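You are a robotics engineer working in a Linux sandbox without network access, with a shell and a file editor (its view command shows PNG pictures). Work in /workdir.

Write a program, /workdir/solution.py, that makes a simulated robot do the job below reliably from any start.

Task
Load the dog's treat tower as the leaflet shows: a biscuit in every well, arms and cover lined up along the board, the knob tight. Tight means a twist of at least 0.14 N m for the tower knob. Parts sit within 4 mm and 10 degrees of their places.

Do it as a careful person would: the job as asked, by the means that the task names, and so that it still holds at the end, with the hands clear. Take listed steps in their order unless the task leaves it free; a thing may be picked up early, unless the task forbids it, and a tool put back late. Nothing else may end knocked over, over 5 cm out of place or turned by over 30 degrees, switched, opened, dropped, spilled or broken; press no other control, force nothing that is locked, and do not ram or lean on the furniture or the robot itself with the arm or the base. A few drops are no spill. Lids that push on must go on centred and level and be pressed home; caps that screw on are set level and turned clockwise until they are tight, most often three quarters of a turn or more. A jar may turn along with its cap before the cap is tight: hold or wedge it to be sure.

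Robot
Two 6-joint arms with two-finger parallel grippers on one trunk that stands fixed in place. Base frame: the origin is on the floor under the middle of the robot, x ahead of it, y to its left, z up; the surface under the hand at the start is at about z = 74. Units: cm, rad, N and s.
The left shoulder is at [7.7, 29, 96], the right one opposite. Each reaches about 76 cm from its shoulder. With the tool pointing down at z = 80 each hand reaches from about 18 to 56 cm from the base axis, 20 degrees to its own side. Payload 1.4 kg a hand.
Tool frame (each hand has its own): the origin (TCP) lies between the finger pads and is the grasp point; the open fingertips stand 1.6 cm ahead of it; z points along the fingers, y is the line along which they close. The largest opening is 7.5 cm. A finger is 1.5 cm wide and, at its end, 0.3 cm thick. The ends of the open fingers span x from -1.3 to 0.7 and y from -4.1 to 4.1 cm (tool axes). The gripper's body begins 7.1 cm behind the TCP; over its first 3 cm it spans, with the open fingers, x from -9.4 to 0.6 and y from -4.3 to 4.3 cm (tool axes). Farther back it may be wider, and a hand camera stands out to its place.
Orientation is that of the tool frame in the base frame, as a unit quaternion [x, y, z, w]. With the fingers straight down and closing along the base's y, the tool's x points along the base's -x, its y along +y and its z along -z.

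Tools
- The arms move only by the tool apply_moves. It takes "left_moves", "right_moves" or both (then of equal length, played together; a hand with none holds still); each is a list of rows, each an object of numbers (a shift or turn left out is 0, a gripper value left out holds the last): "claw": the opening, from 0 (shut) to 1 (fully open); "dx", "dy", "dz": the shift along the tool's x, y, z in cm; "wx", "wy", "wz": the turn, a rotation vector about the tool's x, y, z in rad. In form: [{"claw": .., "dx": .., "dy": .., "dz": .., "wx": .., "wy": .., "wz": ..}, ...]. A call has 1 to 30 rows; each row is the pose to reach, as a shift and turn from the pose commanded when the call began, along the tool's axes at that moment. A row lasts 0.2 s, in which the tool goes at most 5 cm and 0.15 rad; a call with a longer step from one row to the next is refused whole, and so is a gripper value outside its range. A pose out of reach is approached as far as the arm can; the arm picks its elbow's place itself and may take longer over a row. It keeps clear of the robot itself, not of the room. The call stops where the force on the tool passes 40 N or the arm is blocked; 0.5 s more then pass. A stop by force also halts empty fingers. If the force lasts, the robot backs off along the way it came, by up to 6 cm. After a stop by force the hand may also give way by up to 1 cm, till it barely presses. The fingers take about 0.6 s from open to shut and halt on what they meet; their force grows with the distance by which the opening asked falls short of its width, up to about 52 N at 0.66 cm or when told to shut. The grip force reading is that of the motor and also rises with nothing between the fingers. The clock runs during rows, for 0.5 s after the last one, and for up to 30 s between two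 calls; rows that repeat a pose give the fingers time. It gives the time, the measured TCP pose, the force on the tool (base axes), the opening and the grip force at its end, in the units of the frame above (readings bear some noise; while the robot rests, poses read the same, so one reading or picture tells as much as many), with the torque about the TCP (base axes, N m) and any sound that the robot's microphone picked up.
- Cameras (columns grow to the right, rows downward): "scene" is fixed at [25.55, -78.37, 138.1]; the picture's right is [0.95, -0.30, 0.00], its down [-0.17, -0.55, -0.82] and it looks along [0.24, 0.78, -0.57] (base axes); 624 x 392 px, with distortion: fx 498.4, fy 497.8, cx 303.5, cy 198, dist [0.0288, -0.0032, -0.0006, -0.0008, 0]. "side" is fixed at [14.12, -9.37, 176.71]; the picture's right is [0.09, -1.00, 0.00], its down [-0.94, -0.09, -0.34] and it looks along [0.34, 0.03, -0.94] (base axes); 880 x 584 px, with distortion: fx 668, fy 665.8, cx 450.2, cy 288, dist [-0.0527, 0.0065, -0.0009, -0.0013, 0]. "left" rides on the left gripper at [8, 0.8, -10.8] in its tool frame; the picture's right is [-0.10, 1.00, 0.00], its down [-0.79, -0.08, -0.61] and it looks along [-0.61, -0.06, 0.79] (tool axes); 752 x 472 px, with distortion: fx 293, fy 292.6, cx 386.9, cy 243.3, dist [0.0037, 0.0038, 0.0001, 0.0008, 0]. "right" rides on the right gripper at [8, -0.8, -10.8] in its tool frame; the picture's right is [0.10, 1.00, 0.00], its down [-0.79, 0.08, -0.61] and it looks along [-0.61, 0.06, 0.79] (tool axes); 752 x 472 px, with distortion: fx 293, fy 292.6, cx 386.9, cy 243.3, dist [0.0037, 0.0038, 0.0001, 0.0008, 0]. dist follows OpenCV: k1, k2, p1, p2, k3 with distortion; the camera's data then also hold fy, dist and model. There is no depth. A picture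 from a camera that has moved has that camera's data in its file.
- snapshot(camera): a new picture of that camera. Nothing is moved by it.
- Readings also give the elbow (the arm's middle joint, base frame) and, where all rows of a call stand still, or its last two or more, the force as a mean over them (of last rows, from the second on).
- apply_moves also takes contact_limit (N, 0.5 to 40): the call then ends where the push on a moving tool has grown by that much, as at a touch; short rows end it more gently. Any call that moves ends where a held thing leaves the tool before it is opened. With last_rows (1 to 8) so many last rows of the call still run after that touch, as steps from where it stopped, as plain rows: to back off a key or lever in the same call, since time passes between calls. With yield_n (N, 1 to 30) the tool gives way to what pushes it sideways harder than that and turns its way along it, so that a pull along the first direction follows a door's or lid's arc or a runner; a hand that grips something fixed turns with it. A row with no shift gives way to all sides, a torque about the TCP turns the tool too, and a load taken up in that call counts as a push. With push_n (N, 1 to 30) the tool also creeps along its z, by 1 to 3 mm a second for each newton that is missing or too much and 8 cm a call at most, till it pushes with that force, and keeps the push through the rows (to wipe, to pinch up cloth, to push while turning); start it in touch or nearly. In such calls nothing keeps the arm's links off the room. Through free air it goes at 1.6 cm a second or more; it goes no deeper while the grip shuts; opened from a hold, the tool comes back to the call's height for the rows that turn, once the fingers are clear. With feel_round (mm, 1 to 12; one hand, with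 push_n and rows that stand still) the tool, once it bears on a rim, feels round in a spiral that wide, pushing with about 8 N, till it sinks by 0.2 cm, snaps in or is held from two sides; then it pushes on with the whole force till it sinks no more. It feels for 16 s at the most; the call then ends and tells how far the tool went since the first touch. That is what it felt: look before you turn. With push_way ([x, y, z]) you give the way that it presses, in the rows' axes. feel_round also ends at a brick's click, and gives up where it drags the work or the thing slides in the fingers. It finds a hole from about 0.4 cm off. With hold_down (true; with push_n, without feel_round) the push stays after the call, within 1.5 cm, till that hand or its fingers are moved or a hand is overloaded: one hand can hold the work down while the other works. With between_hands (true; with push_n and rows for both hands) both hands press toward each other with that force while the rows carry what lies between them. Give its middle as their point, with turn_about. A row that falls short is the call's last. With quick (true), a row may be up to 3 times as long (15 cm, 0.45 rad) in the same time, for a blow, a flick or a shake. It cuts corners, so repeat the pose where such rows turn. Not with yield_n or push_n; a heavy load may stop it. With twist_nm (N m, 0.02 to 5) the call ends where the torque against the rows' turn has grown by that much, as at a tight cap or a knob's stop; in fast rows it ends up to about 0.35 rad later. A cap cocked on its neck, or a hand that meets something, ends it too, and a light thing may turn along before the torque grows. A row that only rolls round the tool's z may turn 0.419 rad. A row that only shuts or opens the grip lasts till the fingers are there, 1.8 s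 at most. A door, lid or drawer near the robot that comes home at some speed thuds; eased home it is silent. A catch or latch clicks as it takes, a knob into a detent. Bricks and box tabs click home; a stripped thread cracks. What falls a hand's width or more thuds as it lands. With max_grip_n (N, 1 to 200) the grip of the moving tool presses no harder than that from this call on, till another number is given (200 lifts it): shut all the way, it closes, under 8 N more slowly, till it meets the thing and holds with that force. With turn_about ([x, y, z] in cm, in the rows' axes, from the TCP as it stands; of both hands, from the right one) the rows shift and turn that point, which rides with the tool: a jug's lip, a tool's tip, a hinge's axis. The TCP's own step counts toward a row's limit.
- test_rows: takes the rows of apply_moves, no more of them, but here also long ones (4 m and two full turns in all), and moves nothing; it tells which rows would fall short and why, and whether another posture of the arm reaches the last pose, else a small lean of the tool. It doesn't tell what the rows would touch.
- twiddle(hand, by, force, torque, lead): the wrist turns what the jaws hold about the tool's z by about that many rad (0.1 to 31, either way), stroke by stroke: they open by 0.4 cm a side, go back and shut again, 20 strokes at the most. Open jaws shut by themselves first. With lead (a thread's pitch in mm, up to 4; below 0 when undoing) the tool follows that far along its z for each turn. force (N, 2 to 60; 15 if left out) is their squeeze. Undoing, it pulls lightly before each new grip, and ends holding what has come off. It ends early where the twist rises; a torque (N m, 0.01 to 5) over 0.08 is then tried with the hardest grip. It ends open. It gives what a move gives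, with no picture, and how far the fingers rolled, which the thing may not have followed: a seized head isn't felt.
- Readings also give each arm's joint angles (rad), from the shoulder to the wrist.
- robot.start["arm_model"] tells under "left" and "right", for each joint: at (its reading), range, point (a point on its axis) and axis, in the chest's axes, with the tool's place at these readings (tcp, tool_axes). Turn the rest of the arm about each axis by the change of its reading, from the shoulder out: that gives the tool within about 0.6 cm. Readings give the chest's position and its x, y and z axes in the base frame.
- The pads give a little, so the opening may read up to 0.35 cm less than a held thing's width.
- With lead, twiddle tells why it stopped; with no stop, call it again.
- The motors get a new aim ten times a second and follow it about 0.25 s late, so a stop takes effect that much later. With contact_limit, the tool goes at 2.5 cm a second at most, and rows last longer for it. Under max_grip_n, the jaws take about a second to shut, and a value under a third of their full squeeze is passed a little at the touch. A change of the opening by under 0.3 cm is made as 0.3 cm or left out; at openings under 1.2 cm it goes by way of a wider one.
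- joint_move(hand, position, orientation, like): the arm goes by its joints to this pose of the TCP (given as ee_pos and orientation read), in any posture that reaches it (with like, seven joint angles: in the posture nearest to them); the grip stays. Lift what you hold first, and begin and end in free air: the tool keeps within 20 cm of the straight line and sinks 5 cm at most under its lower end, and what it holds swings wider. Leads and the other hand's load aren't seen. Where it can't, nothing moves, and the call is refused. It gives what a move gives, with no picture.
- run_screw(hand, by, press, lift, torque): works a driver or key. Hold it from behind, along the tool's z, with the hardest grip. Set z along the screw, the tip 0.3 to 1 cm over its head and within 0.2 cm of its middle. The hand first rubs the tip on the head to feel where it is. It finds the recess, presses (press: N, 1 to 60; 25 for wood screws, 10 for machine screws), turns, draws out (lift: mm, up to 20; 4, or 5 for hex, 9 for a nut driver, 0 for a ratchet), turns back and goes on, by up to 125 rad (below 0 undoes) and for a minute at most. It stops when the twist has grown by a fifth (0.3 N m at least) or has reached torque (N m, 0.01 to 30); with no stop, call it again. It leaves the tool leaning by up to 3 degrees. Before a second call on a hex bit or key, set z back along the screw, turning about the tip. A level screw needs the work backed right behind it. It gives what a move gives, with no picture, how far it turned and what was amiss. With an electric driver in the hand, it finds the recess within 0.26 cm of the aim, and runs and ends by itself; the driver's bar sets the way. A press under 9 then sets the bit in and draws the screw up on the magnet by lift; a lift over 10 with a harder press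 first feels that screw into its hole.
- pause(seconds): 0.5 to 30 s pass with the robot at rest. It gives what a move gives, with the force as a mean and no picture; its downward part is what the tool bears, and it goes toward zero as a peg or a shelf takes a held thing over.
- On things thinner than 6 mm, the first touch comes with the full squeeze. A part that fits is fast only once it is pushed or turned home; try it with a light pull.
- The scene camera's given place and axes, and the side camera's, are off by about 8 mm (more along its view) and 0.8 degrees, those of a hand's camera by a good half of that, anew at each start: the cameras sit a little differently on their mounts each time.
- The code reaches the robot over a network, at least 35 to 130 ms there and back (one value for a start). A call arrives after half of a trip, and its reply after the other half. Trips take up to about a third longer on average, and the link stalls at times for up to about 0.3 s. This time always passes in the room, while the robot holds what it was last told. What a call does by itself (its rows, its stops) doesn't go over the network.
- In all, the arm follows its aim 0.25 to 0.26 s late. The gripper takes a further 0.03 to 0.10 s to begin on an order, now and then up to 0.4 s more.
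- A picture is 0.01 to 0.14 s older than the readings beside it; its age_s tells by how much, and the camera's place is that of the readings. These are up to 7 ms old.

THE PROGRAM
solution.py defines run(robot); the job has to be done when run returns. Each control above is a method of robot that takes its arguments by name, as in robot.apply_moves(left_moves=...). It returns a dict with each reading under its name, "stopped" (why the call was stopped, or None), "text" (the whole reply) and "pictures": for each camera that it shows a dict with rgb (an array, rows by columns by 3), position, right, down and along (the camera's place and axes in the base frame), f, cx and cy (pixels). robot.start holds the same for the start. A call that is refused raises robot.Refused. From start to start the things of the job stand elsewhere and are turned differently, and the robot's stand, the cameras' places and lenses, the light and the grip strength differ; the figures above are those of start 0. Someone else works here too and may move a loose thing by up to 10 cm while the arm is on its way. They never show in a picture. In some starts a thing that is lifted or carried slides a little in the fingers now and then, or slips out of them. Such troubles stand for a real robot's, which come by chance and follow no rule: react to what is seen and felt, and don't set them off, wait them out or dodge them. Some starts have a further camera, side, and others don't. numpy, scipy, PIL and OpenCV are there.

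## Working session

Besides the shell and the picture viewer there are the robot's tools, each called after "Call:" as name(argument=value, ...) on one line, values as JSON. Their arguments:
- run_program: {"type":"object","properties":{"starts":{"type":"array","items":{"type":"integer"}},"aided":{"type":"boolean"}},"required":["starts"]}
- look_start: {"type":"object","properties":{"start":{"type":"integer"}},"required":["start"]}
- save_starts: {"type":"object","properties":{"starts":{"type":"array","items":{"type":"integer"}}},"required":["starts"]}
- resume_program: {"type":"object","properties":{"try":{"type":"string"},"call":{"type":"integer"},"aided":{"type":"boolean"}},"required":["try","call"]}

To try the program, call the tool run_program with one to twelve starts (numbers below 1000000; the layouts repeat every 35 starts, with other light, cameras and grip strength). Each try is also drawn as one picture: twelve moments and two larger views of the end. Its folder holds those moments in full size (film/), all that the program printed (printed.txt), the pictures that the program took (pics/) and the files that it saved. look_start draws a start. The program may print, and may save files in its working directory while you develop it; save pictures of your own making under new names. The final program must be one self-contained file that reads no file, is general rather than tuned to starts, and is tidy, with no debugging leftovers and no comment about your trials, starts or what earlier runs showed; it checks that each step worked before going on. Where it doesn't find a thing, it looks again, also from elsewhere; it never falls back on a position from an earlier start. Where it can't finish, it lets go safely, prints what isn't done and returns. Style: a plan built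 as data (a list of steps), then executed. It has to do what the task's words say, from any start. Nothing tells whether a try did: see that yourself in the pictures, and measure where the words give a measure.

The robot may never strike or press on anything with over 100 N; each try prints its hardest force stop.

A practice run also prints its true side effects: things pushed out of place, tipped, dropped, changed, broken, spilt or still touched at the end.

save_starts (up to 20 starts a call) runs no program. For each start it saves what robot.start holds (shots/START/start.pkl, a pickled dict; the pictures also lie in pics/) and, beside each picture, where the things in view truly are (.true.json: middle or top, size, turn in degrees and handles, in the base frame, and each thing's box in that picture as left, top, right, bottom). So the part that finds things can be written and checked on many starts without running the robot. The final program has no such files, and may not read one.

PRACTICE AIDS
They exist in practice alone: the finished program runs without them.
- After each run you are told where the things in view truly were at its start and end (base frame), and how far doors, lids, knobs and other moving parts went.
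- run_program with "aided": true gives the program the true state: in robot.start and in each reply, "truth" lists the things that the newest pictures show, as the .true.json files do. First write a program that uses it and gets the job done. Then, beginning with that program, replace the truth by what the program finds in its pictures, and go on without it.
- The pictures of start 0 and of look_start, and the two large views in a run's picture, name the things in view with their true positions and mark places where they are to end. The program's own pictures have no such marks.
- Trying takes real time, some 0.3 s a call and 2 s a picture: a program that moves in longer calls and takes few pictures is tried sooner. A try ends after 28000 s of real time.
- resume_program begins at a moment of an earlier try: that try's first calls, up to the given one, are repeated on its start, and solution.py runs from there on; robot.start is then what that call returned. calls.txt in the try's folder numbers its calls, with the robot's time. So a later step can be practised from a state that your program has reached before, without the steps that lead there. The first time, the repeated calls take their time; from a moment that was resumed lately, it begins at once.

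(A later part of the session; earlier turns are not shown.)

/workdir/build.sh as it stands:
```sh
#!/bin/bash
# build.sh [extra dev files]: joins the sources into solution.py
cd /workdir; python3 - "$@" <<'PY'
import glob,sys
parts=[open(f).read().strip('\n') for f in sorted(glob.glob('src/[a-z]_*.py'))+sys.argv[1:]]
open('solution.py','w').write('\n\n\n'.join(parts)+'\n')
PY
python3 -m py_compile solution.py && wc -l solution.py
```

```bash
cd /workdir && cat src/c_vision.py
```

```text
# ---------------------------------------------------------------- vision
class Body:
    """A pose, given in its parent's frame, and how far a fit may move it along its own six axes."""

    def __init__(self, name, local, shape=None, colour=None, parent=None, doubt=0.0):
        self.name, self.local, self.shape, self.colour, self.parent = name, local, shape, colour, parent
        self.doubt = np.zeros(6) + doubt
        self.support = self.seen = 0.0

    @property
    def pose(self):
        return self.local if self.parent is None else self.parent.pose @ self.local

    @property
    def place(self):
        return self.pose[:3, 3]

    def chain(self):
        return [self] + (self.parent.chain() if self.parent else [])


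# Hue and its spread (degrees), and the range of saturation, of each colour.
COLOURS = {"blue": (215, 22, 0.25, 1.0), "green": (115, 32, 0.22, 1.0), "yellow": (45, 8, 0.7, 1.0),
           "white": (40, 40, 0.0, 0.42), "red": (5, 13, 0.5, 1.0), "biscuit": (28, 7, 0.5, 0.85),
           "wood": (32, 8, 0.42, 0.78)}


def likeness(rgb, colour):
    """How well each colour fits a named one, from 0 to 1."""
    hsv = cv2.cvtColor(np.ascontiguousarray(rgb, np.float32).reshape(1, -1, 3), cv2.COLOR_RGB2HSV)
    hue, saturation, value = np.moveaxis(hsv.reshape(rgb.shape), -1, 0)
    if colour == "dark":
        return np.clip((0.6 - value) / 0.15, 0, 1) * np.clip((1.1 - saturation) / 0.6, 0, 1)
    if colour == "steel":
        return np.clip((0.65 - saturation) / 0.3, 0.1, 1)
    middle, spread, low, high = COLOURS[colour]
    off = np.maximum(low - saturation, saturation - high).clip(0) / 0.08
    tint = np.abs(wrap(hue - middle, 360)) / spread * (np.clip(saturation / 0.25, 0, 1) if low == 0 else 1)
    return np.exp(-0.5 * tint ** 4 - 0.5 * off ** 2) * np.clip(value / 0.08, 0, 1)


class View:
    """A picture, the camera that took it, and the parts of its hand that are in the way."""

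    def __init__(self, picture, camera, blockers=()):
        self.rgb = cv2.GaussianBlur(picture["rgb"].astype(np.float32) / 255, (0, 0), 0.7)
        self.focus = np.array([picture["f"], picture.get("fy", picture["f"])])
        self.centre = np.array([picture["cx"], picture["cy"]]) + PIXEL_OFFSET
        self.dist = picture.get("dist", np.zeros(5))
        self.size = np.array(self.rgb.shape[1::-1])
        self.camera, self.blockers, self.likeness = camera, list(blockers), {}

    def project(self, points):
        """Pixels of points in the base frame, and whether they lie in the picture."""
        q = carry(inverse(self.camera.pose), points)
        x, y = (q[:, :2] / np.maximum(q[:, 2:], 0.1)).clip(-2, 2).T
        k1, k2, p1, p2, k3 = self.dist
        r = x * x + y * y
        radial = 1 + r * (k1 + r * (k2 + r * k3))
        pixels = np.c_[x * radial + 2 * p1 * x * y + p2 * (r + 2 * x * x),
                       y * radial + p1 * (r + 2 * y * y) + 2 * p2 * x * y] * self.focus + self.centre
        return pixels, (q[:, 2] > 1.5) & (pixels > 3).all(1) & (pixels < self.size - 4).all(1)

    def slopes(self, points):
        """How the pixels change with the points: one 2 x 3 matrix each."""
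        R = self.camera.pose[:3, :3]
        q = (points - self.camera.place) @ R
        S = np.zeros((len(q), 2, 3))
        S[:, 0, 0] = S[:, 1, 1] = 1
        S[:, :, 2] = -q[:, :2] / q[:, 2:]
        return (S * self.focus[:, None] / q[:, 2, None, None]) @ R.T

    def colours(self, pixels):
        pixels = pixels.astype(np.float32)
        return cv2.remap(self.rgb, pixels[..., 0], pixels[..., 1], cv2.INTER_LINEAR, borderMode=cv2.BORDER_REPLICATE)

    def hidden(self, points, bodies, grow=0.0):
        """Which points have one of the bodies in front of them."""
        out = np.zeros(len(points), bool)
        for body in bodies:
            back = inverse(body.pose)
            eye, local = carry(back, self.camera.place), carry(back, points)
            behind = np.zeros(len(points), bool)
            for solid in body.shape.solids:
                behind |= solid.entry(eye, local, grow if body.colour in ("dark", None) else -0.03) < 0.995
            out |= behind & ~body.shape.open_to(eye, local)
        return out

    def covered(self, bodies, grow):
        """A mask of the pixels that show one of the bodies."""
        mask = np.zeros(self.rgb.shape[:2], np.uint8)
        for body in bodies:
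            for solid in body.shape.solids:
                points = carry(body.pose, solid.points)
                points = points[carry(inverse(self.camera.pose), points)[:, 2] > 1]
                if len(points) > 2:
                    cv2.fillConvexPoly(mask, cv2.convexHull(self.project(points)[0].astype(np.int32)), 1)
        return cv2.dilate(mask, np.ones((2 * grow + 1,) * 2, np.uint8))


PIXEL_OFFSET = -0.5


def camera_pose(picture):
    axes = np.c_[picture["right"], picture["down"], picture["along"]]
    return pose(picture["position"], Rotation.from_matrix(axes).as_matrix())


class Edges:
    """The visible outline of one body in one view, and the picture's edges across it."""
    STEP = 0.5

    def __init__(self, view, body, others, reach):
        self.view, self.body = view, body
        T = body.pose
        eye = carry(inverse(T), view.camera.place)
        groups = []
        for solid in body.shape.solids:
            points, steps, outward = solid.outline(eye)
            free = np.ones(len(points), bool)
            for other in body.shape.solids:
                if other is not solid:
                    free &= np.isinf(other.entry(eye, points, -0.005))
            groups.append(np.c_[points, steps, outward, np.zeros(len(points))][free])
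        groups += [np.c_[np.hstack(rim), np.ones(len(rim[0]))] for rim in body.shape.hole_rims(eye)]
        rows = np.vstack(groups)
        rows = rows[view.project(carry(T, rows[:, :3]))[1]]
        rows = rows[~view.hidden(carry(T, rows[:, :3]), others, 0.12)]
        self.points, self.rim = rows[:, :3], rows[:, 9] > 0
        self.count = len(rows)
        if self.count:
            world = carry(T, self.points)
            S = view.slopes(world)
            along = np.einsum("nij,nj->ni", S, rows[:, 3:6] @ T[:3, :3].T)
            size = np.linalg.norm(along, axis=1) + 1e-9
            normal = np.c_[along[:, 1], -along[:, 0]] / size[:, None]
            outward = np.einsum("nij,nj->ni", S, rows[:, 6:9] @ T[:3, :3].T)
            self.normal = normal * np.where((normal * outward).sum(1) < 0, -1, 1)[:, None]
            self.weight = np.minimum(size, 6.0) / 6.0
            self.origin = view.project(world)[0]
            self.offsets = np.arange(-reach, reach + 0.1, self.STEP)
            self.score = self.edge_score(reach)

    def edge_score(self, reach):
        """Along each normal: how much the picture looks like the body's edge, and where that edge lies."""
        pad = 6
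        along = np.arange(-reach - pad * self.STEP, reach + pad * self.STEP + 0.1, self.STEP)
        rgb = self.view.colours(self.origin[:, None] + self.normal[:, None] * along[None, :, None])
        like = likeness(rgb, self.body.colour)
        n = len(self.offsets)

        def at(values, k):
            return values[:, pad + k:pad + k + n]

        level = np.maximum(at(rgb, -4), at(rgb, 4)).max(2) + 0.05
        change = np.linalg.norm(at(rgb, 1) - at(rgb, -1), axis=2)
        contrast = np.linalg.norm(at(rgb, 3) - at(rgb, -3), axis=2) / level
        darker = (at(rgb, -4) - at(rgb, 4)).max(2) / level
        inside, outside = at(like, -5), at(like, 5)
        if self.body.colour in ("dark", "white"):
            sign = -1 if self.body.colour == "dark" else 1
            outside = outside * np.clip(1 - sign * (at(rgb, -5) - at(rgb, 5)).mean(2) / level / 0.2, 0, 1)
        kind = np.where(self.rim[:, None], np.clip(darker / 0.2, 0, 1) * (0.3 + 0.7 * inside),
                        (0.05 + 0.95 * inside) * (1 - 0.8 * outside))
        before, after = np.roll(change, 1, 1), np.roll(change, -1, 1)
        peak = (change >= before) & (change > after)
        peak[:, [0, -1]] = False
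        bend = np.minimum(before - 2 * change + after, -1e-9)
        self.where = self.offsets + self.STEP * (0.5 * (before - after) / bend).clip(-0.5, 0.5)
        return peak * kind * np.clip((contrast - 0.03) / 0.15, 0, 1)

    def misses(self, width):
        """For each point: how far its likeliest edge lies, and how much that edge counts."""
        world = carry(self.body.pose, self.points)
        moved = ((self.view.project(world)[0] - self.origin) * self.normal).sum(1)
        apart = self.where - moved[:, None]
        worth = self.score / (1 + (apart / width) ** 2) ** 2
        best = worth.argmax(1)
        rows = np.arange(self.count)
        return world, apart[rows, best], worth[rows, best] * self.weight


def outlines(shown, blockers, reach):
    found = [Edges(view, body, [b for b in {*bodies, *blockers, *view.blockers} if b is not body], reach)
             for view, bodies in shown.items() for body in bodies]
    return [edges for edges in found if edges.count >= 4]


def rough_turn(view, sets, reach):
    """Turns the camera by the shift of the picture that puts most outline points on edges."""
    tool = view.camera.parent
    sets = [e for e in sets if e.view is view and tool not in e.body.chain()]
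    if not sets:
        return
    grid = np.arange(-reach, reach + 0.1, 2.0)
    shifts = np.stack(np.meshgrid(grid, grid), -1).reshape(-1, 2)
    total = np.zeros(len(shifts))
    for e in sets:
        wide = cv2.GaussianBlur(cv2.dilate(e.score.astype(np.float32), np.ones((1, 9), np.uint8)), (9, 1), 3)
        index = ((e.normal @ shifts.T - e.offsets[0]) / e.STEP).round().astype(int).clip(0, len(e.offsets) - 1)
        total += e.weight @ np.take_along_axis(wide, index, 1) / np.sqrt(e.weight.sum() + 5)
    du, dv = shifts[(total * (1 - 0.3 * (shifts ** 2).sum(1) / reach ** 2)).argmax()] / view.focus
    tool.local = view.camera.pose @ pose(R=turn([dv, -du, 0])) @ inverse(view.camera.local)


def fit(shown, blockers=(), reach=12):
    """Moves cameras and bodies, each within its doubt, until the bodies that each view shows lie on its edges."""
    bodies = list(dict.fromkeys(body for group in shown.values() for body in group))
    nodes = list(dict.fromkeys(n for b in bodies + [view.camera for view in shown] for n in b.chain() if n.doubt.any()))
    slot = {n: slice(6 * i, 6 * i + 6) for i, n in enumerate(nodes)}
    start = [n.local for n in nodes]
    stiffness = np.concatenate([1 / np.maximum(n.doubt, 1e-5) ** 2 for n in nodes])
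    if reach > 18:
        sets = outlines(shown, blockers, reach)
        for view in shown:
            rough_turn(view, sets, reach)
    for stage, widths in ((min(reach, 18), np.array([12, 9, 7, 5]) * min(reach, 18) / 18), (9, (5, 4, 3, 2.2)), (4, (2, 1.5, 1.2, 1.2))):
        sets = outlines(shown, blockers, stage)
        for width in widths:
            H = np.diag(stiffness)
            away = [inverse(a) @ n.local for a, n in zip(start, nodes)]
            g = -stiffness * np.concatenate([np.r_[d[:3, 3], turn_vector(d[:3, :3])] for d in away])
            for e in sets:
                world, miss, weight = e.misses(width)
                pull = np.einsum("ni,nij->nj", e.normal, e.view.slopes(world))
                J = np.zeros((e.count, len(g)))
                for sign, chain in ((1, e.body.chain()), (-1, e.view.camera.chain())):
                    for node in chain:
                        if node in slot:
                            T = node.pose
                            J[:, slot[node]] += sign * np.c_[pull @ T[:3, :3],
                                                                 np.cross(world - T[:3, 3], pull) @ T[:3, :3]]
                weight = weight / (0.7 * width) ** 2
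                H += J.T @ (J * weight[:, None])
                g += J.T @ (miss * weight)
            step = np.linalg.solve(H, g)
            for node in nodes:
                s = step[slot[node]]
                node.local = node.local @ pose(s[:3], turn(s[3:]))
    for body in bodies:
        own = [e for e in sets if e.body is body]
        body.seen = sum(e.weight.sum() for e in own)
        body.support = sum(e.misses(2.0)[2].sum() for e in own) / (body.seen + 1e-9)
    return sets


# The table as a grid of cells, for searches and for heights.
CELL, CORNER, CELLS = 0.4, np.array([10.0, -68.0]), (210, 340)
GRID = np.c_[np.indices(CELLS).reshape(2, -1).T * CELL + CORNER, np.zeros(CELLS[0] * CELLS[1])]


def footprint(shape, yaw, grow):
    """The cells, around a middle one, that a shape stands on."""
    half = int((max(np.abs(solid.corners[:, :2]).max() for solid in shape.solids) * 1.2 + 2) / CELL)
    mask = np.zeros((2 * half + 1,) * 2, np.uint8)
    for solid in shape.solids:
        corners = carry(flat(0, 0, 0, yaw), solid.corners)[:, 1::-1] / CELL + half
        cv2.fillConvexPoly(mask, cv2.convexHull((corners * 16).astype(np.int32)), 1, shift=4)
    change = cv2.dilate if grow > 0 else cv2.erode
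    return change(mask, disc(abs(grow))).astype(np.float32)


def disc(cells):
    return cv2.getStructuringElement(cv2.MORPH_ELLIPSE, (2 * cells + 1,) * 2)


def sightings(view, body, blockers, count, floor=TABLE):
    """The likeliest poses, with their scores, at which a thing of this shape and colour lies in a view."""
    if body.colour not in view.likeness:
        view.likeness[body.colour] = likeness(view.rgb, body.colour)
    like, shown = view.likeness[body.colour], 1 - view.covered([*blockers, *view.blockers], 3)
    filled, valid = np.ones(len(GRID), np.float32), np.ones(len(GRID), np.float32)
    for z in (0.25, body.shape.height - 0.15):
        pixels, inside = view.project(GRID + UP * (floor + z))
        at = tuple(np.where(inside[:, None], pixels + 0.5, 0).astype(int).T[::-1])
        valid *= inside * shown[at]
        value = like[at]
        if body.colour == "white" and valid.any():
            light = view.rgb.max(2)[at]
            value = value * np.clip((light / np.median(light[valid > 0]) - 1.12) / 0.2, 0, 1)
        filled = np.minimum(filled, value)
    filled, valid = (filled * valid).reshape(CELLS).astype(np.float32), valid.reshape(CELLS)
    yaws = np.radians(np.arange(0, 180, 6)) if body.shape.long else [0.0]
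    scores = []
    for yaw in yaws:
        inner = footprint(body.shape, yaw, -1)
        ring = footprint(body.shape, yaw, 4) - footprint(body.shape, yaw, 1)
        scores.append(cv2.filter2D(filled + 0.25 * (1 - valid), -1, inner / inner.sum())
                      - 1.5 * cv2.filter2D(filled, -1, ring / ring.sum()))
    best, which = np.max(scores, 0), np.argmax(scores, 0).ravel()
    peaks = np.flatnonzero((best >= cv2.dilate(best, disc(6))) & (best > 0.35))
    peaks = peaks[np.argsort(-best.ravel()[peaks])[:count]]
    return [(flat(*GRID[i, :2], floor, yaws[which[i]]), float(best.ravel()[i])) for i in peaks]
```

```bash
cd /workdir && ./build.sh dev/wrap.py
```

```text
1702 solution.py
```

Call:
run_program(starts=[1,4,8,19], aided=true)

```text
start 1: the program ran to its end; ended at 709 s after 422 calls; force stops 0; side effects: none; picture: runs/026_start1/film.png
truly, at the start (base frame, cm): treat tower board middle [57.0, 5.7, 80.4], turned -84.0 degrees; blue swivel arm middle [52.8, -14.4, 75.2], turned -2.0 degrees; dog biscuit middle [53.0, 45.4, 74.7], turned -179.0 degrees; dog biscuit middle [32.5, 4.3, 74.7], turned 160.0 degrees; yellow swivel arm middle [55.0, 35.5, 75.2], turned 0.0 degrees; dog biscuit middle [42.0, 24.9, 74.7], turned 59.0 degrees; dog biscuit middle [31.3, -12.1, 74.7], turned -57.0 degrees; green swivel arm middle [57.3, -30.9, 75.2], turned 23.0 degrees; dog biscuit middle [24.8, 16.5, 74.7], turned -38.0 degrees; dog biscuit middle [38.0, 17.2, 74.7], turned -43.0 degrees; white swivel cover middle [56.0, 25.9, 74.7], turned -4.0 degrees; tower knob middle [36.3, -5.3, 75.2], turned 54.0 degrees
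truly, at the end (base frame, cm): treat tower board middle [57.0, 5.6, 80.4], turned -83.0 degrees; blue swivel arm middle [57.0, 5.6, 78.4], turned 97.0 degrees; dog biscuit middle [56.1, 12.5, 83.4], turned 106.0 degrees; dog biscuit middle [57.4, -0.9, 80.9], turned -96.0 degrees; yellow swivel arm middle [57.0, 5.7, 80.8], turned -84.0 degrees; dog biscuit middle [57.5, -1.2, 78.5], turned -95.0 degrees; green swivel arm middle [57.0, 5.6, 83.2], turned 96.0 degrees; dog biscuit middle [57.6, -0.9, 83.4], turned 32.0 degrees; white swivel cover middle [57.0, 5.7, 85.1], turned -84.0 degrees; tower knob middle [36.3, -5.3, 75.2], turned 54.0 degrees; scrap tray middle [48.0, -47.2, 75.1], turned -90.0 degrees; thumb nut middle [48.5, -65.0, 86.0], turned -90.0 degrees; stove fan head middle [46.7, -65.0, 83.0], turned -90.0 degrees; new module middle [48.5, -65.0, 80.5], turned -90.0 degrees; stove fan foot middle [48.5, -65.0, 80.1], turned -90.0 degrees

start 4: the program ran to its end; ended at 710 s after 423 calls; force stops 0; side effects: none; picture: runs/026_start4/film.png
truly, at the start (base frame, cm): treat tower board middle [55.4, -1.2, 80.4], turned -89.0 degrees; blue swivel arm middle [56.9, -22.4, 75.2], turned -10.0 degrees; dog biscuit middle [32.4, 7.3, 74.7], turned 15.0 degrees; dog biscuit middle [35.7, 0.0, 74.7], turned -93.0 degrees; yellow swivel arm middle [48.8, 36.0, 75.2], turned -18.0 degrees; dog biscuit middle [38.7, 25.3, 74.7], turned 174.0 degrees; dog biscuit middle [29.8, 13.1, 74.7], turned 17.0 degrees; green swivel arm middle [54.7, -37.0, 75.2], turned 153.0 degrees; dog biscuit middle [39.6, -17.5, 74.7], turned 169.0 degrees; dog biscuit middle [30.5, -0.4, 74.7], turned -12.0 degrees; white swivel cover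 middle [54.3, 22.9, 74.7], turned 6.0 degrees; tower knob middle [40.9, -6.7, 75.2], turned -24.0 degrees
truly, at the end (base frame, cm): treat tower board middle [55.4, -1.3, 80.4], turned -89.0 degrees; blue swivel arm middle [55.4, -1.3, 78.4], turned 92.0 degrees; dog biscuit middle [55.4, -8.1, 78.5], turned -29.0 degrees; dog biscuit middle [55.2, 5.9, 80.9], turned -175.0 degrees; yellow swivel arm middle [55.4, -1.2, 80.8], turned -88.0 degrees; dog biscuit middle [55.1, 5.8, 78.5], turned 96.0 degrees; dog biscuit middle [55.3, -7.9, 83.4], turned -73.0 degrees; green swivel arm middle [55.4, -1.3, 83.2], turned -88.0 degrees; dog biscuit middle [54.9, 5.8, 83.4], turned 168.0 degrees; dog biscuit middle [55.3, -7.9, 80.9], turned 29.0 degrees; white swivel cover middle [55.4, -1.3, 85.1], turned -88.0 degrees; tower knob middle [40.9, -6.7, 75.2], turned -24.0 degrees; scrap tray middle [48.0, -52.2, 75.1], turned -90.0 degrees; thumb nut middle [48.5, -70.0, 86.0], turned -90.0 degrees; stove fan head middle [46.7, -70.0, 83.0], turned -90.0 degrees

start 8: the program ran to its end; ended at 869 s after 498 calls; force stops 0; side effects: none; picture: runs/026_start8/film.png
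truly, at the start (base frame, cm): treat tower board middle [63.6, -2.3, 80.4], turned -94.0 degrees; blue swivel arm middle [65.5, -22.2, 75.2], turned -179.0 degrees; dog biscuit middle [51.7, 39.8, 74.7], turned -33.0 degrees; dog biscuit middle [46.3, 10.9, 74.7], turned -31.0 degrees; yellow swivel arm middle [57.2, 30.2, 75.2], turned -5.0 degrees; dog biscuit middle [44.4, -3.9, 74.7], turned -37.0 degrees; dog biscuit middle [46.2, -9.9, 74.7], turned 55.0 degrees; green swivel arm middle [51.8, -35.3, 75.2], turned -158.0 degrees; dog biscuit middle [50.3, -22.8, 74.7], turned 154.0 degrees; dog biscuit middle [32.8, -1.6, 74.7], turned -17.0 degrees; white swivel cover middle [56.1, 19.9, 74.7], turned 7.0 degrees; tower knob middle [40.9, -21.4, 75.2], turned -75.0 degrees; scrap tray middle [53.0, -52.2, 75.1], turned -90.0 degrees
truly, at the end (base frame, cm): treat tower board middle [63.6, -2.3, 80.4], turned -94.0 degrees; blue swivel arm middle [63.6, -2.3, 78.4], turned -93.0 degrees; dog biscuit middle [63.6, 4.6, 78.5], turned -73.0 degrees; dog biscuit middle [63.6, 4.7, 83.4], turned -55.0 degrees; yellow swivel arm middle [63.6, -2.3, 80.8], turned -92.0 degrees; dog biscuit middle [64.0, 4.5, 81.0], turned -71.0 degrees; dog biscuit middle [62.9, -9.2, 81.0], turned 75.0 degrees; green swivel arm middle [63.6, -2.3, 83.2], turned -93.0 degrees; dog biscuit middle [63.5, -9.2, 78.5], turned 151.0 degrees; dog biscuit middle [62.9, -9.3, 83.4], turned -44.0 degrees; white swivel cover middle [28.2, 16.0, 74.7], turned 7.0 degrees; tower knob middle [40.9, -21.4, 75.2], turned -75.0 degrees; scrap tray middle [53.0, -52.2, 75.1], turned -90.0 degrees; thumb nut middle [53.5, -70.0, 86.0], turned -90.0 degrees; stove fan head middle [51.7, -70.0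, 83.0], turned -90.0 degrees; new module middle [53.5, -70.0, 80.5], turned -90.0 degrees
thread yellow arm: the yellow arm doesn't come to rest over its place
thread cover: the board isn't where it was
thread cover: the board isn't where it was
thread cover: the board isn't where it was
thread cover: the board isn't where it was
thread cover: the board isn't where it was
Not done: thread cover, line_up 1.5

start 19: the program ran to its end; ended at 703 s after 398 calls; force stops 0; side effects: none; picture: runs/026_start19/film.png
truly, at the start (base frame, cm): treat tower board middle [56.5, -1.2, 80.4], turned -77.0 degrees; blue swivel arm middle [54.5, -23.1, 75.2], turned 0.0 degrees; dog biscuit middle [36.9, -3.2, 74.7], turned -89.0 degrees; dog biscuit middle [53.1, 21.5, 74.7], turned -166.0 degrees; yellow swivel arm middle [40.5, 36.2, 75.2], turned 52.0 degrees; dog biscuit middle [39.3, -9.5, 74.7], turned 145.0 degrees; dog biscuit middle [23.5, 9.6, 74.7], turned -17.0 degrees; green swivel arm middle [53.7, -35.9, 75.2], turned 27.0 degrees; dog biscuit middle [33.4, 13.5, 74.7], turned -27.0 degrees; dog biscuit middle [32.5, -14.9, 74.7], turned -120.0 degrees; white swivel cover middle [62.5, 28.9, 74.7], turned 87.0 degrees; tower knob middle [26.0, -11.7, 75.2], turned -106.0 degrees
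truly, at the end (base frame, cm): treat tower board middle [56.5, -1.2, 80.4], turned -77.0 degrees; blue swivel arm middle [56.5, -1.2, 78.4], turned 102.0 degrees; dog biscuit middle [57.5, -7.9, 78.5], turned -77.0 degrees; dog biscuit middle [55.2, 5.8, 78.5], turned 104.0 degrees; yellow swivel arm middle [56.5, -1.2, 80.8], turned -77.0 degrees; dog biscuit middle [57.8, -7.8, 80.9], turned 106.0 degrees; dog biscuit middle [54.6, 5.5, 80.9], turned -153.0 degrees; green swivel arm middle [56.5, -1.2, 83.2], turned 104.0 degrees; dog biscuit middle [54.8, 5.8, 83.4], turned -146.0 degrees; dog biscuit middle [57.8, -7.8, 83.4], turned -168.0 degrees; white swivel cover middle [56.5, -1.2, 85.1], turned -76.0 degrees; tower knob middle [26.0, -11.7, 75.2], turned -106.0 degrees; scrap tray middle [48.0, -52.2, 75.1], turned -90.0 degrees; thumb nut middle [48.5, -70.0, 86.0], turned -90.0 degrees; stove fan head middle [46.7, -70.0, 83.0], turned -90.0 degrees; new module middle [48.5, -70.0, 80.5], turned -90.0 degrees
```

```bash
cd /workdir && cut -c1-200 runs/026_start1/log.txt
```

```text
   0     0 STEP survey
  25    35  offsets [ 0.2 -0.   0.  -0.5 -1.3 -0.4] [-0.   0.   0.1 -0.7  2.7 -0.9] known 12
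  25    35 STEP thread blue arm
  25    35  take blue arm right tilt 45 [ 52.59 -14.73  74.  ]
  27    62  look 1 r d[-0.1  0.1 -0.1 -0.2 -0.5  0.1] blue  0.71/117 0.2s
  29    64  look 2 r d[ 0.  -0.   0.   0.   0.2 -0.1] blue  0.47/133 0.6s
  35    73   gap 3.96 51.2
  37    78  look 3 r d[ 0.  -0.1 -0.2 -0.2 -0.2  0. ] board 0.95/38 blue  0.53/126 est[-0.16  0.03 17.7 ] true[-0.11 -0.09 17.8 ] yaw -46.7/-46 tilt 0.4/0 0.2s
  43    86  look 4 r d[-0.1  0.  -0.2 -0.   0.1  0.1] board 0.91/46 blue  0.52/126 est[ 0.12  0.11 14.94] true[ 0.2  -0.02 15.  ] yaw -49.9/-49 tilt 0.0/0 0.1s
  55   120  slid in 12 calls [ 0.14  0.08 -0.1  -0.01  0.02 -0.  ] [-0.1, -0.6, 0.1]
  58   123  look 5 r d[ 0.1  0.1 -0.1  0.1  0.2  0. ] board 0.92/68 blue  0.67/64 yaw -50.1/-50 0.1s
  58   123 STEP line_up 3.0
  58   123  sweep push right [-50.   0.  40.]
  60   127  look 6 r d[-0.1  0.  -0.1 -0.3 -0.4  0. ] board 0.90/122 blue  0.72/107 yaw -50.9/-50 0.2s
  64   134  look 7 r d[ 0.1 -0.   0.1 -0.1  0.5  0. ] board 0.89/100 blue  0.77/133 yaw -2.0/-1 0.2s
  64   134 STEP fill blue arm 1
  64   134  take biscuit left tilt 40 [42.24 24.78 74.  ]
  67   147  look 8 l d[-0.1 -0.   0.   0.1 -0.3 -0.1] biscu 0.94/28 0.2s
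  69   150  look 9 l d[-0.1  0.  -0.  -0.1 -0.  -0.2] biscu 0.81/26 0.2s
  80   163   gap 2.92 2.9
  83   170  look 10 l d[ 0.2  0.1 -0.1 -0.   0.5 -0.1] board 0.72/74 biscu 0.73/18 est[ 6.61 -2.22 10.7 ] true[ 6.8  -2.22 10.8 ] yaw 9.9/69 tilt 0.5/0 0.2s
  88   177  look 11 l d[-0.  -0.  -0.1  0.1  0.2 -0.1] board 0.62/89 biscu 0.89/20 est[ 6.64 -0.99  7.26] true[ 6.84 -0.92  7.3 ] yaw 10.3/68 tilt 0.7/0 0.2s
  90   179  look 12 l d[ 0.1  0.2  0.1  0.   0.1 -0. ] board 0.89/90 biscu 0.86/20 est[ 7.   -0.28  7.9 ] true[ 7.11 -0.24  7.9 ] yaw 18.3/76 tilt 0.7/1 0.3s
  92   182  look 13 l d[ 0.1  0.   0.   0.  -0.   0. ] board 0.83/93 biscu 0.93/20 est[ 6.87 -0.28  6.54] true[ 6.91 -0.22  6.5 ] yaw 18.5/76 tilt 0.5/1 0.2s
  95   185  look 14 l d[ 0.   0.   0.  -0.   0.2  0. ] board 0.91/81 biscu 0.90/14 est[ 6.86 -0.25  4.51] true[ 6.91 -0.22  4.5 ] yaw 18.4/76 tilt 0.0/0 0.1s
  95   185 STEP fill blue arm -1
  95   185  take biscuit right tilt 40 [ 30.83 -12.8   74.  ]
  98   198  look 15 r d[-0.3 -0.1 -0.   0.  -0.6  0.1] biscu 0.94/28 0.2s
 100   201  look 16 r d[ 0.2 -0.1 -0.1 -0.1  0.1 -0.1] biscu 0.91/26 0.2s
 115   217   gap 2.92 3.6
 117   223  look 17 r d[-0.   0.2 -0.1 -0.3  0.1  0.1] board 0.90/83 biscu 0.73/18 est[-6.22 -0.78 10.23] true[-6.3  -0.64 10.3 ] yaw -87.8/-9 tilt 0.4/1 0.1s
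 122   229  look 18 r d[ 0.1 -0.3 -0.1  0.1 -0.4  0. ] board 0.64/62 biscu 0.83/18 est[-7.14  0.09  7.63] true[-7.21  0.26  7.7 ] yaw 88.1/-14 tilt 0.2/0 0.2s
 129   238  look 19 r d[-0.1  0.1  0.1 -0.1 -0.   0.1] board 0.78/43 biscu 0.79/18 est[-6.56  0.51  6.57] true[-6.68  0.5   6.6 ] yaw 87.5/-13 tilt 0.6/1 0.1s
 134   244  look 20 r d[ 0.  -0.1 -0.   0.1  0.  -0.1] board 0.80/41 biscu 0.83/18 est[-7.02  0.35  6.57] true[-7.1   0.34  6.6 ] yaw 86.6/-14 tilt 1.2/0 0.1s
 141   253  look 21 r d[ 0.1 -0.   0.  -0.  -0.  -0.1] board 0.79/42 biscu 0.81/18 est[-6.83  0.39  6.56] true[-6.9   0.32  6.6 ] yaw 88.0/-13 tilt 1.4/1 0.2s
 144   256  look 22 r d[ 0.1  0.2  0.  -0.1  0.5 -0.1] board 0.90/88 biscu 0.98/14 est[-6.82  0.32  4.48] true[-6.9   0.32  4.5 ] yaw 88.2/-13 tilt 0.0/0 0.2s
 144   256 STEP thread yellow arm
 144   256  take yellow arm left tilt 35 [55.5  35.24 74.  ]
 147   266  look 23 l d[-0.  -0.1 -0.1 -0.4 -0.3  0. ] yello 0.74/120 0.2s
 149   269  look 24 l d[-0.1  0.1  0.   0.1 -0.  -0. ] yello 0.69/148 0.1s
 153   274   gap 3.95 49.8
 155   280  look 25 l d[ 0.1 -0.  -0.3  0.1  0.  -0. ] board 0.97/33 yello 0.56/134 est[-0.29 -0.47 17.68] true[-0.56 -0.54 17.8 ] yaw 29.3/30 tilt 0.5/0 0.2s
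 158   283  look 26 l d[-0.   0.1 -0.1  0.1  0.1  0.1] board 0.94/43 yello 0.57/134 est[ 0.04 -0.11 14.94] true[-0.12 -0.19 15.1 ] yaw 30.1/31 tilt 0.4/0 0.2s
 161   290  slid in 3 calls [ 0.08 -0.06  0.15 -0.03  0.07 -0.03] [-1.8, 0.7, -0.5]
 164   293  look 27 l d[ 0.1 -0.   0.1  0.1  0.4 -0. ] board 0.91/69 yello 0.69/94 yaw 30.0/31 0.1s
 164   293 STEP line_up 3.0
 164   293  sweep push left [210. 180.  40.]
 166   298  look 28 l d[-0.   0.  -0.1  0.2  0.1 -0.1] board 0.87/89 yello 0.69/113 yaw 30.3/31 0.1s
 170   305  look 29 l d[ 0.1  0.   0.  -0.   0.3  0. ] board 0.85/66 blue  0.92/66 yaw -12.2/-12 yello 0.71/131 yaw -0.7/0 0.1s
 170   305  sweep gather 2 left [174. 180.  40.]
 172   309  look 30 l d[ 0.  -0.1 -0.1 -0.   0.6  0. ] board 0.81/84 blue  0.72/50 yaw -12.4/-12 yello 0.63/89 yaw -1.1/0 0.2s
 177   316  look 31 l d[ 0.   0.3  0.   0.4 -0.3  0.1] board 0.75/97 0.1s
 187   330  look 32 l d[-0.1 -0.2  0.  -0.4  0.5 -0.1] board 0.88/74 blue  0.88/45 yaw -3.7/-5 yello 0.69/97 yaw -3.7/-4 0.1s
 187   330  sweep gather 2 left [176. 180.  40.]
 192   337  look 33 l d[-0.   0.1 -0.   0.1 -0.6  0. ] board 0.75/95 0.1s
 198   344  look 34 l d[ 0.1 -0.1  0.  -0.1  0.6  0.1] board 0.83/81 blue  0.87/44 yaw -0.2/-1 yello 0.69/95 yaw -0.4/-1 0.1s
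 198   344 STEP fill yellow arm 1
 198   344  take biscuit left tilt 40 [32.29  4.13 74.  ]
 200   353  look 35 l d[-0.1 -0.  -0.1  0.3  0.2 -0. ] biscu 0.85/29 0.1s
 202   355  look 36 l d[ 0.1  0.1 -0.1 -0.  -0.1  0.1] biscu 0.91/26 0.1s
 210   366   gap 2.94 1.8
 213   375  look 37 l d[-0.1 -0.1 -0.3  0.9  0.2 -0. ] board 0.82/28 biscu 0.86/19 est[-6.81  0.42 12.8 ] true[-6.81  0.33  4.5 ] yaw 68.3/-12 tilt 0.8/0 0.2s
 216   378  look 38 l d[ 0.1  0.  -0.  -0.  -0.1  0.1] board 0.88/33 biscu 0.56/20 est[-6.53  0.11 10.21] true[-6.81  0.33  4.5 ] yaw 68.9/-12 tilt 0.1/0 0.2s
 224   389  look 39 l d[-0.1 -0.   0.   0.2 -0.2 -0. ] board 0.92/36 biscu 0.57/19 est[-6.99  0.14  8.84] true[-6.81  0.33  4.5 ] yaw 68.5/-12 tilt 0.8/0 0.2s
 226   391  look 40 l d[ 0. -0. -0.  0.  0.  0.] board 0.92/36 biscu 0.61/20 est[-6.73  0.19  8.81] true[-6.81  0.33  4.5 ] yaw 69.4/-12 tilt 1.4/0 0.2s
 229   394  look 41 l d[-0.   0.  -0.  -0.1  0.2 -0. ] board 0.77/27 biscu 0.85/14 est[-6.66  0.28  6.85] true[-6.81  0.33  4.5 ] yaw 68.3/-12 tilt 0.0/0 0.2s
 229   394 STEP fill yellow arm -1
 229   394  take biscuit left tilt 40 [38.15 17.1  74.  ]
 231   402  look 42 l d[-0.2  0.1  0.   0.4 -0.6  0.1] biscu 0.91/27 0.2s
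 233   405  look 43 l d[ 0.  -0.2 -0.1 -0.1  0.2 -0.1] biscu 0.74/26 0.3s
 239   413   gap 2.96 1.8
 242   420  look 44 l d[-0.   0.  -0.1  0.   0.5 -0. ] board 0.90/77 biscu 0.87/19 est[ 6.85 -0.46 12.57] true[ 7.08 -0.57 12.6 ] yaw 7.2/-36 tilt 0.7/1 0.2s
 246   426  look 45 l d[ 0.1  0.1 -0.1  0.   0.2  0. ] board 0.89/79 biscu 0.91/19 est[ 6.83 -0.21 10.09] true[ 7.12 -0.27 10.2 ] yaw 10.1/-33 tilt 1.2/1 0.2s
 248   428  look 46 l d[-0.  -0.   0.  -0.1  0.1 -0.1] board 0.86/82 biscu 0.85/19 est[6.59 0.   8.95] true[ 6.95 -0.05  9.  ] yaw 9.9/-33 tilt 0.4/1 0.2s
 250   429  look 47 l d[ 0.   0.  -0.   0.3  0.1  0. ] board 0.85/83 biscu 0.80/20 est[ 6.9  -0.14  8.83] true[6.96 0.05 4.5 ] yaw 10.8/77 tilt 1.7/0 0.2s
 253   432  look 48 l d[ 0.   0.   0.1 -0.  -0.1 -0. ] board 0.93/75 biscu 0.83/14 est[ 6.95 -0.11  6.8 ] true[6.96 0.05 4.5 ] yaw 9.7/77 tilt 0.0/0 0.3s
 253   432 STEP thread green arm
 253   432  take green arm right tilt 45 [ 56.83 -31.29  74.  ]
 256   443  look 49 r d[-0.1 -0.1 -0.1  0.3 -0.1  0.1] green 0.65/118 0.1s
 258   446  look 50 r d[ 0.   0.1 -0.  -0.2  0.1 -0.1] green 0.50/132 0.9s
 262   452   gap 3.96 49.7
 264   458  look 51 r d[ 0.1  0.1 -0.5 -0.2  0.5  0. ] board 0.88/40 green 0.52/127 est[ 0.13 -0.21 16.55] true[ 0.11  0.09 16.8 ] yaw -48.0/-49 tilt 1.2/1 0.2s
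 272   469  look 52 r d[-0.   0.   0.1 -0.2 -0.1  0.1] board 0.82/34 green 0.53/126 est[-0.04  0.11 14.91] true[-0.06  0.31 15.1 ] yaw -50.0/-51 tilt 0.7/1 0.2s
 277   482  slid in 5 calls [-0.16 -0.11  0.09 -0.2   0.26  0.03] [-0.2, -0.7, -1.2]
 280   485  look 53 r d[-0.1  0.   0.2 -0.1 -0.5 -0.1] board 0.61/41 green 0.63/99 yaw -50.5/-51 0.2s
 280   485 STEP line_up 3.0
 280   485  sweep push right [-50.   0.  40.]
 282   489  look 54 r d[-0.1  0.1 -0.2 -0.5 -0.6  0.2] board 0.70/69 green 0.71/114 yaw -50.4/-51 0.2s
 286   496  look 55 r d[ 0.2 -0.1  0.1  0.1  0.8 -0.2] board 0.83/58 blue  0.73/49 yaw 1.1/2 yello 0.89/61 yaw 8.8/8 green 0.72/132 yaw 2.0/2 0.3s
 286   496  sweep gather 3 right [ 5.  0. 48.]
 288   501  look 56 r d[ 0.1 -0.  -0.2 -0.3  0.4 -0.1] board 0.90/60 blue  0.83/46 yaw 1.3/2 yello 0.72/48 yaw 9.0/8 green 0.65/91 yaw 2.0/2 0.3s
 293   508  look 57 r d[ 0.  -0.1  0.   0.1 -0.5 -0. ] board 0.85/94 0.2s
 304   523  look 58 r d[-0.   0.1  0.   0.   0.8 -0. ] board 0.92/61 blue  0.88/47 yaw 0.2/0 yello 0.78/45 yaw 0.7/1 green 0.68/99 yaw 0.5/0 0.3s
 304   523 STEP fill green arm 1
 304   523  take biscuit left tilt 40 [53.32 45.03 74.  ]
 307   535  look 59 l d[-0.1  0.1 -0.  -0.5 -0.2 -0. ] biscu 0.91/28 0.1s
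 309   538  look 60 l d[-0.1  0.1  0.   0.2  0.2 -0.1] biscu 0.83/26 0.2s
 316   547   gap 2.99 1.1
 319   555  look 61 l d[-0.  -0.1 -0.1 -0.1  0.6 -0.1] board 0.91/70 biscu 0.83/20 est[ 6.35 -0.07 15.29] true[ 6.64 -0.11 15.3 ] yaw 8.7/9 tilt 0.5/0 0.2s
 322   558  look 62 l d[ 0.  -0.  -0.   0.3  0.1  0. ] board 0.91/76 biscu 0.88/20 est[ 6.89  0.02 12.52] true[6.97 0.15 4.5 ] yaw 10.3/78 tilt 0.6/0 0.3s
 325   562  look 63 l d[ 0.   0.  -0.   0.1  0.  -0. ] board 0.94/70 biscu 0.90/20 est[ 6.96  0.08 11.35] true[6.97 0.15 4.5 ] yaw 10.4/78 tilt 0.3/0 0.3s
 329   567  look 64 l d[-0. -0.  0. -0. -0.  0.] board 0.93/71 biscu 0.87/20 est[ 6.81  0.12 11.3 ] true[ 6.96  0.05 11.3 ] yaw 9.6/10 tilt 1.5/2 0.2s
 332   570  look 65 l d[ 0.   0.   0.  -0.1  0.  -0. ] board 0.93/68 biscu 0.90/14 est[6.83 0.1  9.32] true[6.96 0.05 9.4 ] yaw 10.3/10 tilt 0.0/0 0.3s
 332   570 STEP fill green arm -1
 332   570  take biscuit left tilt 40 [24.66 16.28 74.  ]
 334   576  look 66 l d[-0.1  0.1  0.1 -0.1  0.2  0.1] biscu 0.87/29 0.2s
 336   579  look 67 l d[ 0.1  0.1 -0.2  0.2 -0.1  0.1] biscu 0.91/26 0.1s
 344   588   gap 2.95 3.4
 346   595  look 68 l d[ 0.  -0.2 -0.3  0.6  0.  -0.1] board 0.63/22 biscu 0.74/18 est[-7.5  0.1 15.7] true[-7.34  0.1  15.7 ] yaw 48.2/-65 tilt 0.9/1 0.2s
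 349   598  look 69 l d[ 0.   0.   0.   0.3 -0.3  0.1] board 0.72/31 biscu 0.88/17 est[-6.81 -0.33 12.47] true[-6.56 -0.1  12.5 ] yaw 50.5/-64 tilt 0.6/0 0.2s
 356   607  look 70 l d[-0.  -0.   0.   0.1 -0.3  0. ] board 0.92/33 biscu 0.87/18 est[-6.75  0.25 11.4 ] true[-6.81  0.33  4.5 ] yaw 49.6/-11 tilt 0.9/0 0.2s
 359   611  look 71 l d[ 0.   0.   0.   0.1 -0.2 -0. ] board 0.91/34 biscu 0.84/18 est[-6.65  0.08 11.25] true[-6.81  0.33  4.5 ] yaw 50.2/-11 tilt 1.5/0 0.2s
 362   614  look 72 l d[ 0.  -0.  -0.   0.1  0.4  0. ] board 0.94/19 biscu 0.93/14 est[-6.67 -0.02  9.25] true[-6.81  0.33  4.5 ] yaw 49.8/-11 tilt 0.0/0 0.2s
 362   614 STEP thread cover
 362   614  take cover left tilt 35 [56.37 25.44 74.  ]
 364   619  look 73 l d[ 0.  -0.  -0.1 -0.2 -0.1  0. ] cover 0.91/83 0.2s
 366   622  look 74 l d[-0.  -0.1 -0.   0.1 -0.2 -0. ] cover 0.91/99 0.2s
 370   628   gap 3.93 51.9
 372   632  look 75 l d[-0.1 -0.1 -0.4  0.2  0.2  0. ] board 0.93/35 cover 0.79/92 est[-0.26  0.09 17.08] true[-0.3   0.04 17.2 ] yaw 29.4/29 tilt 0.2/0 0.2s
 374   635  look 76 l d[ 0.1  0.2  0.1 -0.   0.1  0. ] board 0.84/34 cover 0.82/93 est[ 0.46 -0.39 14.77] true[ 0.45 -0.46 14.8 ] yaw 30.5/30 tilt 0.0/0 0.2s
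 376   637  look 77 l d[-0.1 -0.1  0.   0.1 -0.2 -0. ] board 0.85/29 cover 0.83/92 est[-0.3   0.13 14.48] true[-0.4   0.05 14.5 ] yaw 29.7/29 tilt 0.3/0 0.1s
 379   640  look 78 l d[ 0.1  0.1  0.  -0.1  0.2  0. ] board 0.84/31 cover 0.83/92 est[ 0.19 -0.21 14.48] true[ 0.17 -0.22 14.5 ] yaw 30.1/30 tilt 0.5/1 0.2s
 382   643  look 79 l d[-0.1 -0.1 -0.   0.2 -0.1  0. ] board 0.83/30 cover 0.82/92 est[-0.36  0.14 14.44] true[-0.38  0.15 14.4 ] yaw 29.9/29 tilt 0.4/0 0.2s
 386   648  look 80 l d[-0.   0.   0.  -0.1 -0.1  0. ] board 0.83/30 cover 0.84/92 est[-0.   -0.01 14.51] true[-0.11 -0.09 14.5 ] yaw 30.2/30 tilt 0.3/0 0.2s
 388   654  slid in 2 calls [ 0.1   0.04 -0.23 -0.19 -0.45 -0.  ] [0.2, 1.3, -0.4]
 391   657  look 81 l d[ 0.1  0.  -0.  -0.1  0.1  0. ] board 0.75/50 cover 0.80/88 yaw 30.1/30 0.2s
 391   657 STEP line_up 1.5
 391   657  sweep push left [210. 180.  40.]
 393   662  look 82 l d[-0.  -0.1 -0.2  0.4 -0.1 -0. ] board 0.72/66 cover 0.81/83 yaw 29.6/30 0.2s
 397   669  look 83 l d[ 0.  -0.   0.  -0.3  0.4  0. ] board 0.71/49 blue  0.76/32 yaw 0.4/0 yello 0.76/39 yaw 1.0/0 green 0.81/57 yaw -3.9/-4 cover 0.77/96 yaw 0.9/1 0.2s
 397   669  sweep gather 2 left [178. 180.  40.]
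 399   672  look 84 l d[ 0.1 -0.  -0.1  0.2  0.6  0.1] board 0.84/65 green 0.64/45 yaw -3.8/-4 cover 0.78/59 yaw 0.9/1 0.3s
 404   680  look 85 l d[-0.   0.1 -0.   0.   0.1 -0.1] board 0.76/77 0.3s
 411   689  look 86 l d[ 0.  -0.1  0.1 -0.2  0.3  0. ] board 0.89/65 blue  0.74/46 yaw 0.8/0 yello 0.81/42 yaw 1.8/1 green 0.72/43 yaw -1.7/-2 cover 0.75/64 yaw -1.7/-2 0.2s
 411   689  sweep gather 3 left [180. 180.  40.]
 416   697  look 87 l d[-0.   0.1 -0.1  0.2 -0.4 -0. ] board 0.77/88 0.2s
 421   703  look 88 l d[ 0.1 -0.   0.1 -0.1  0.4  0. ] board 0.87/64 blue  0.79/46 yaw 0.4/0 yello 0.76/45 yaw -0.2/-1 green 0.78/42 yaw -0.4/-1 cover 0.77/64 yaw -0.9/-1 0.2s
 422   708 END cpu 58
```

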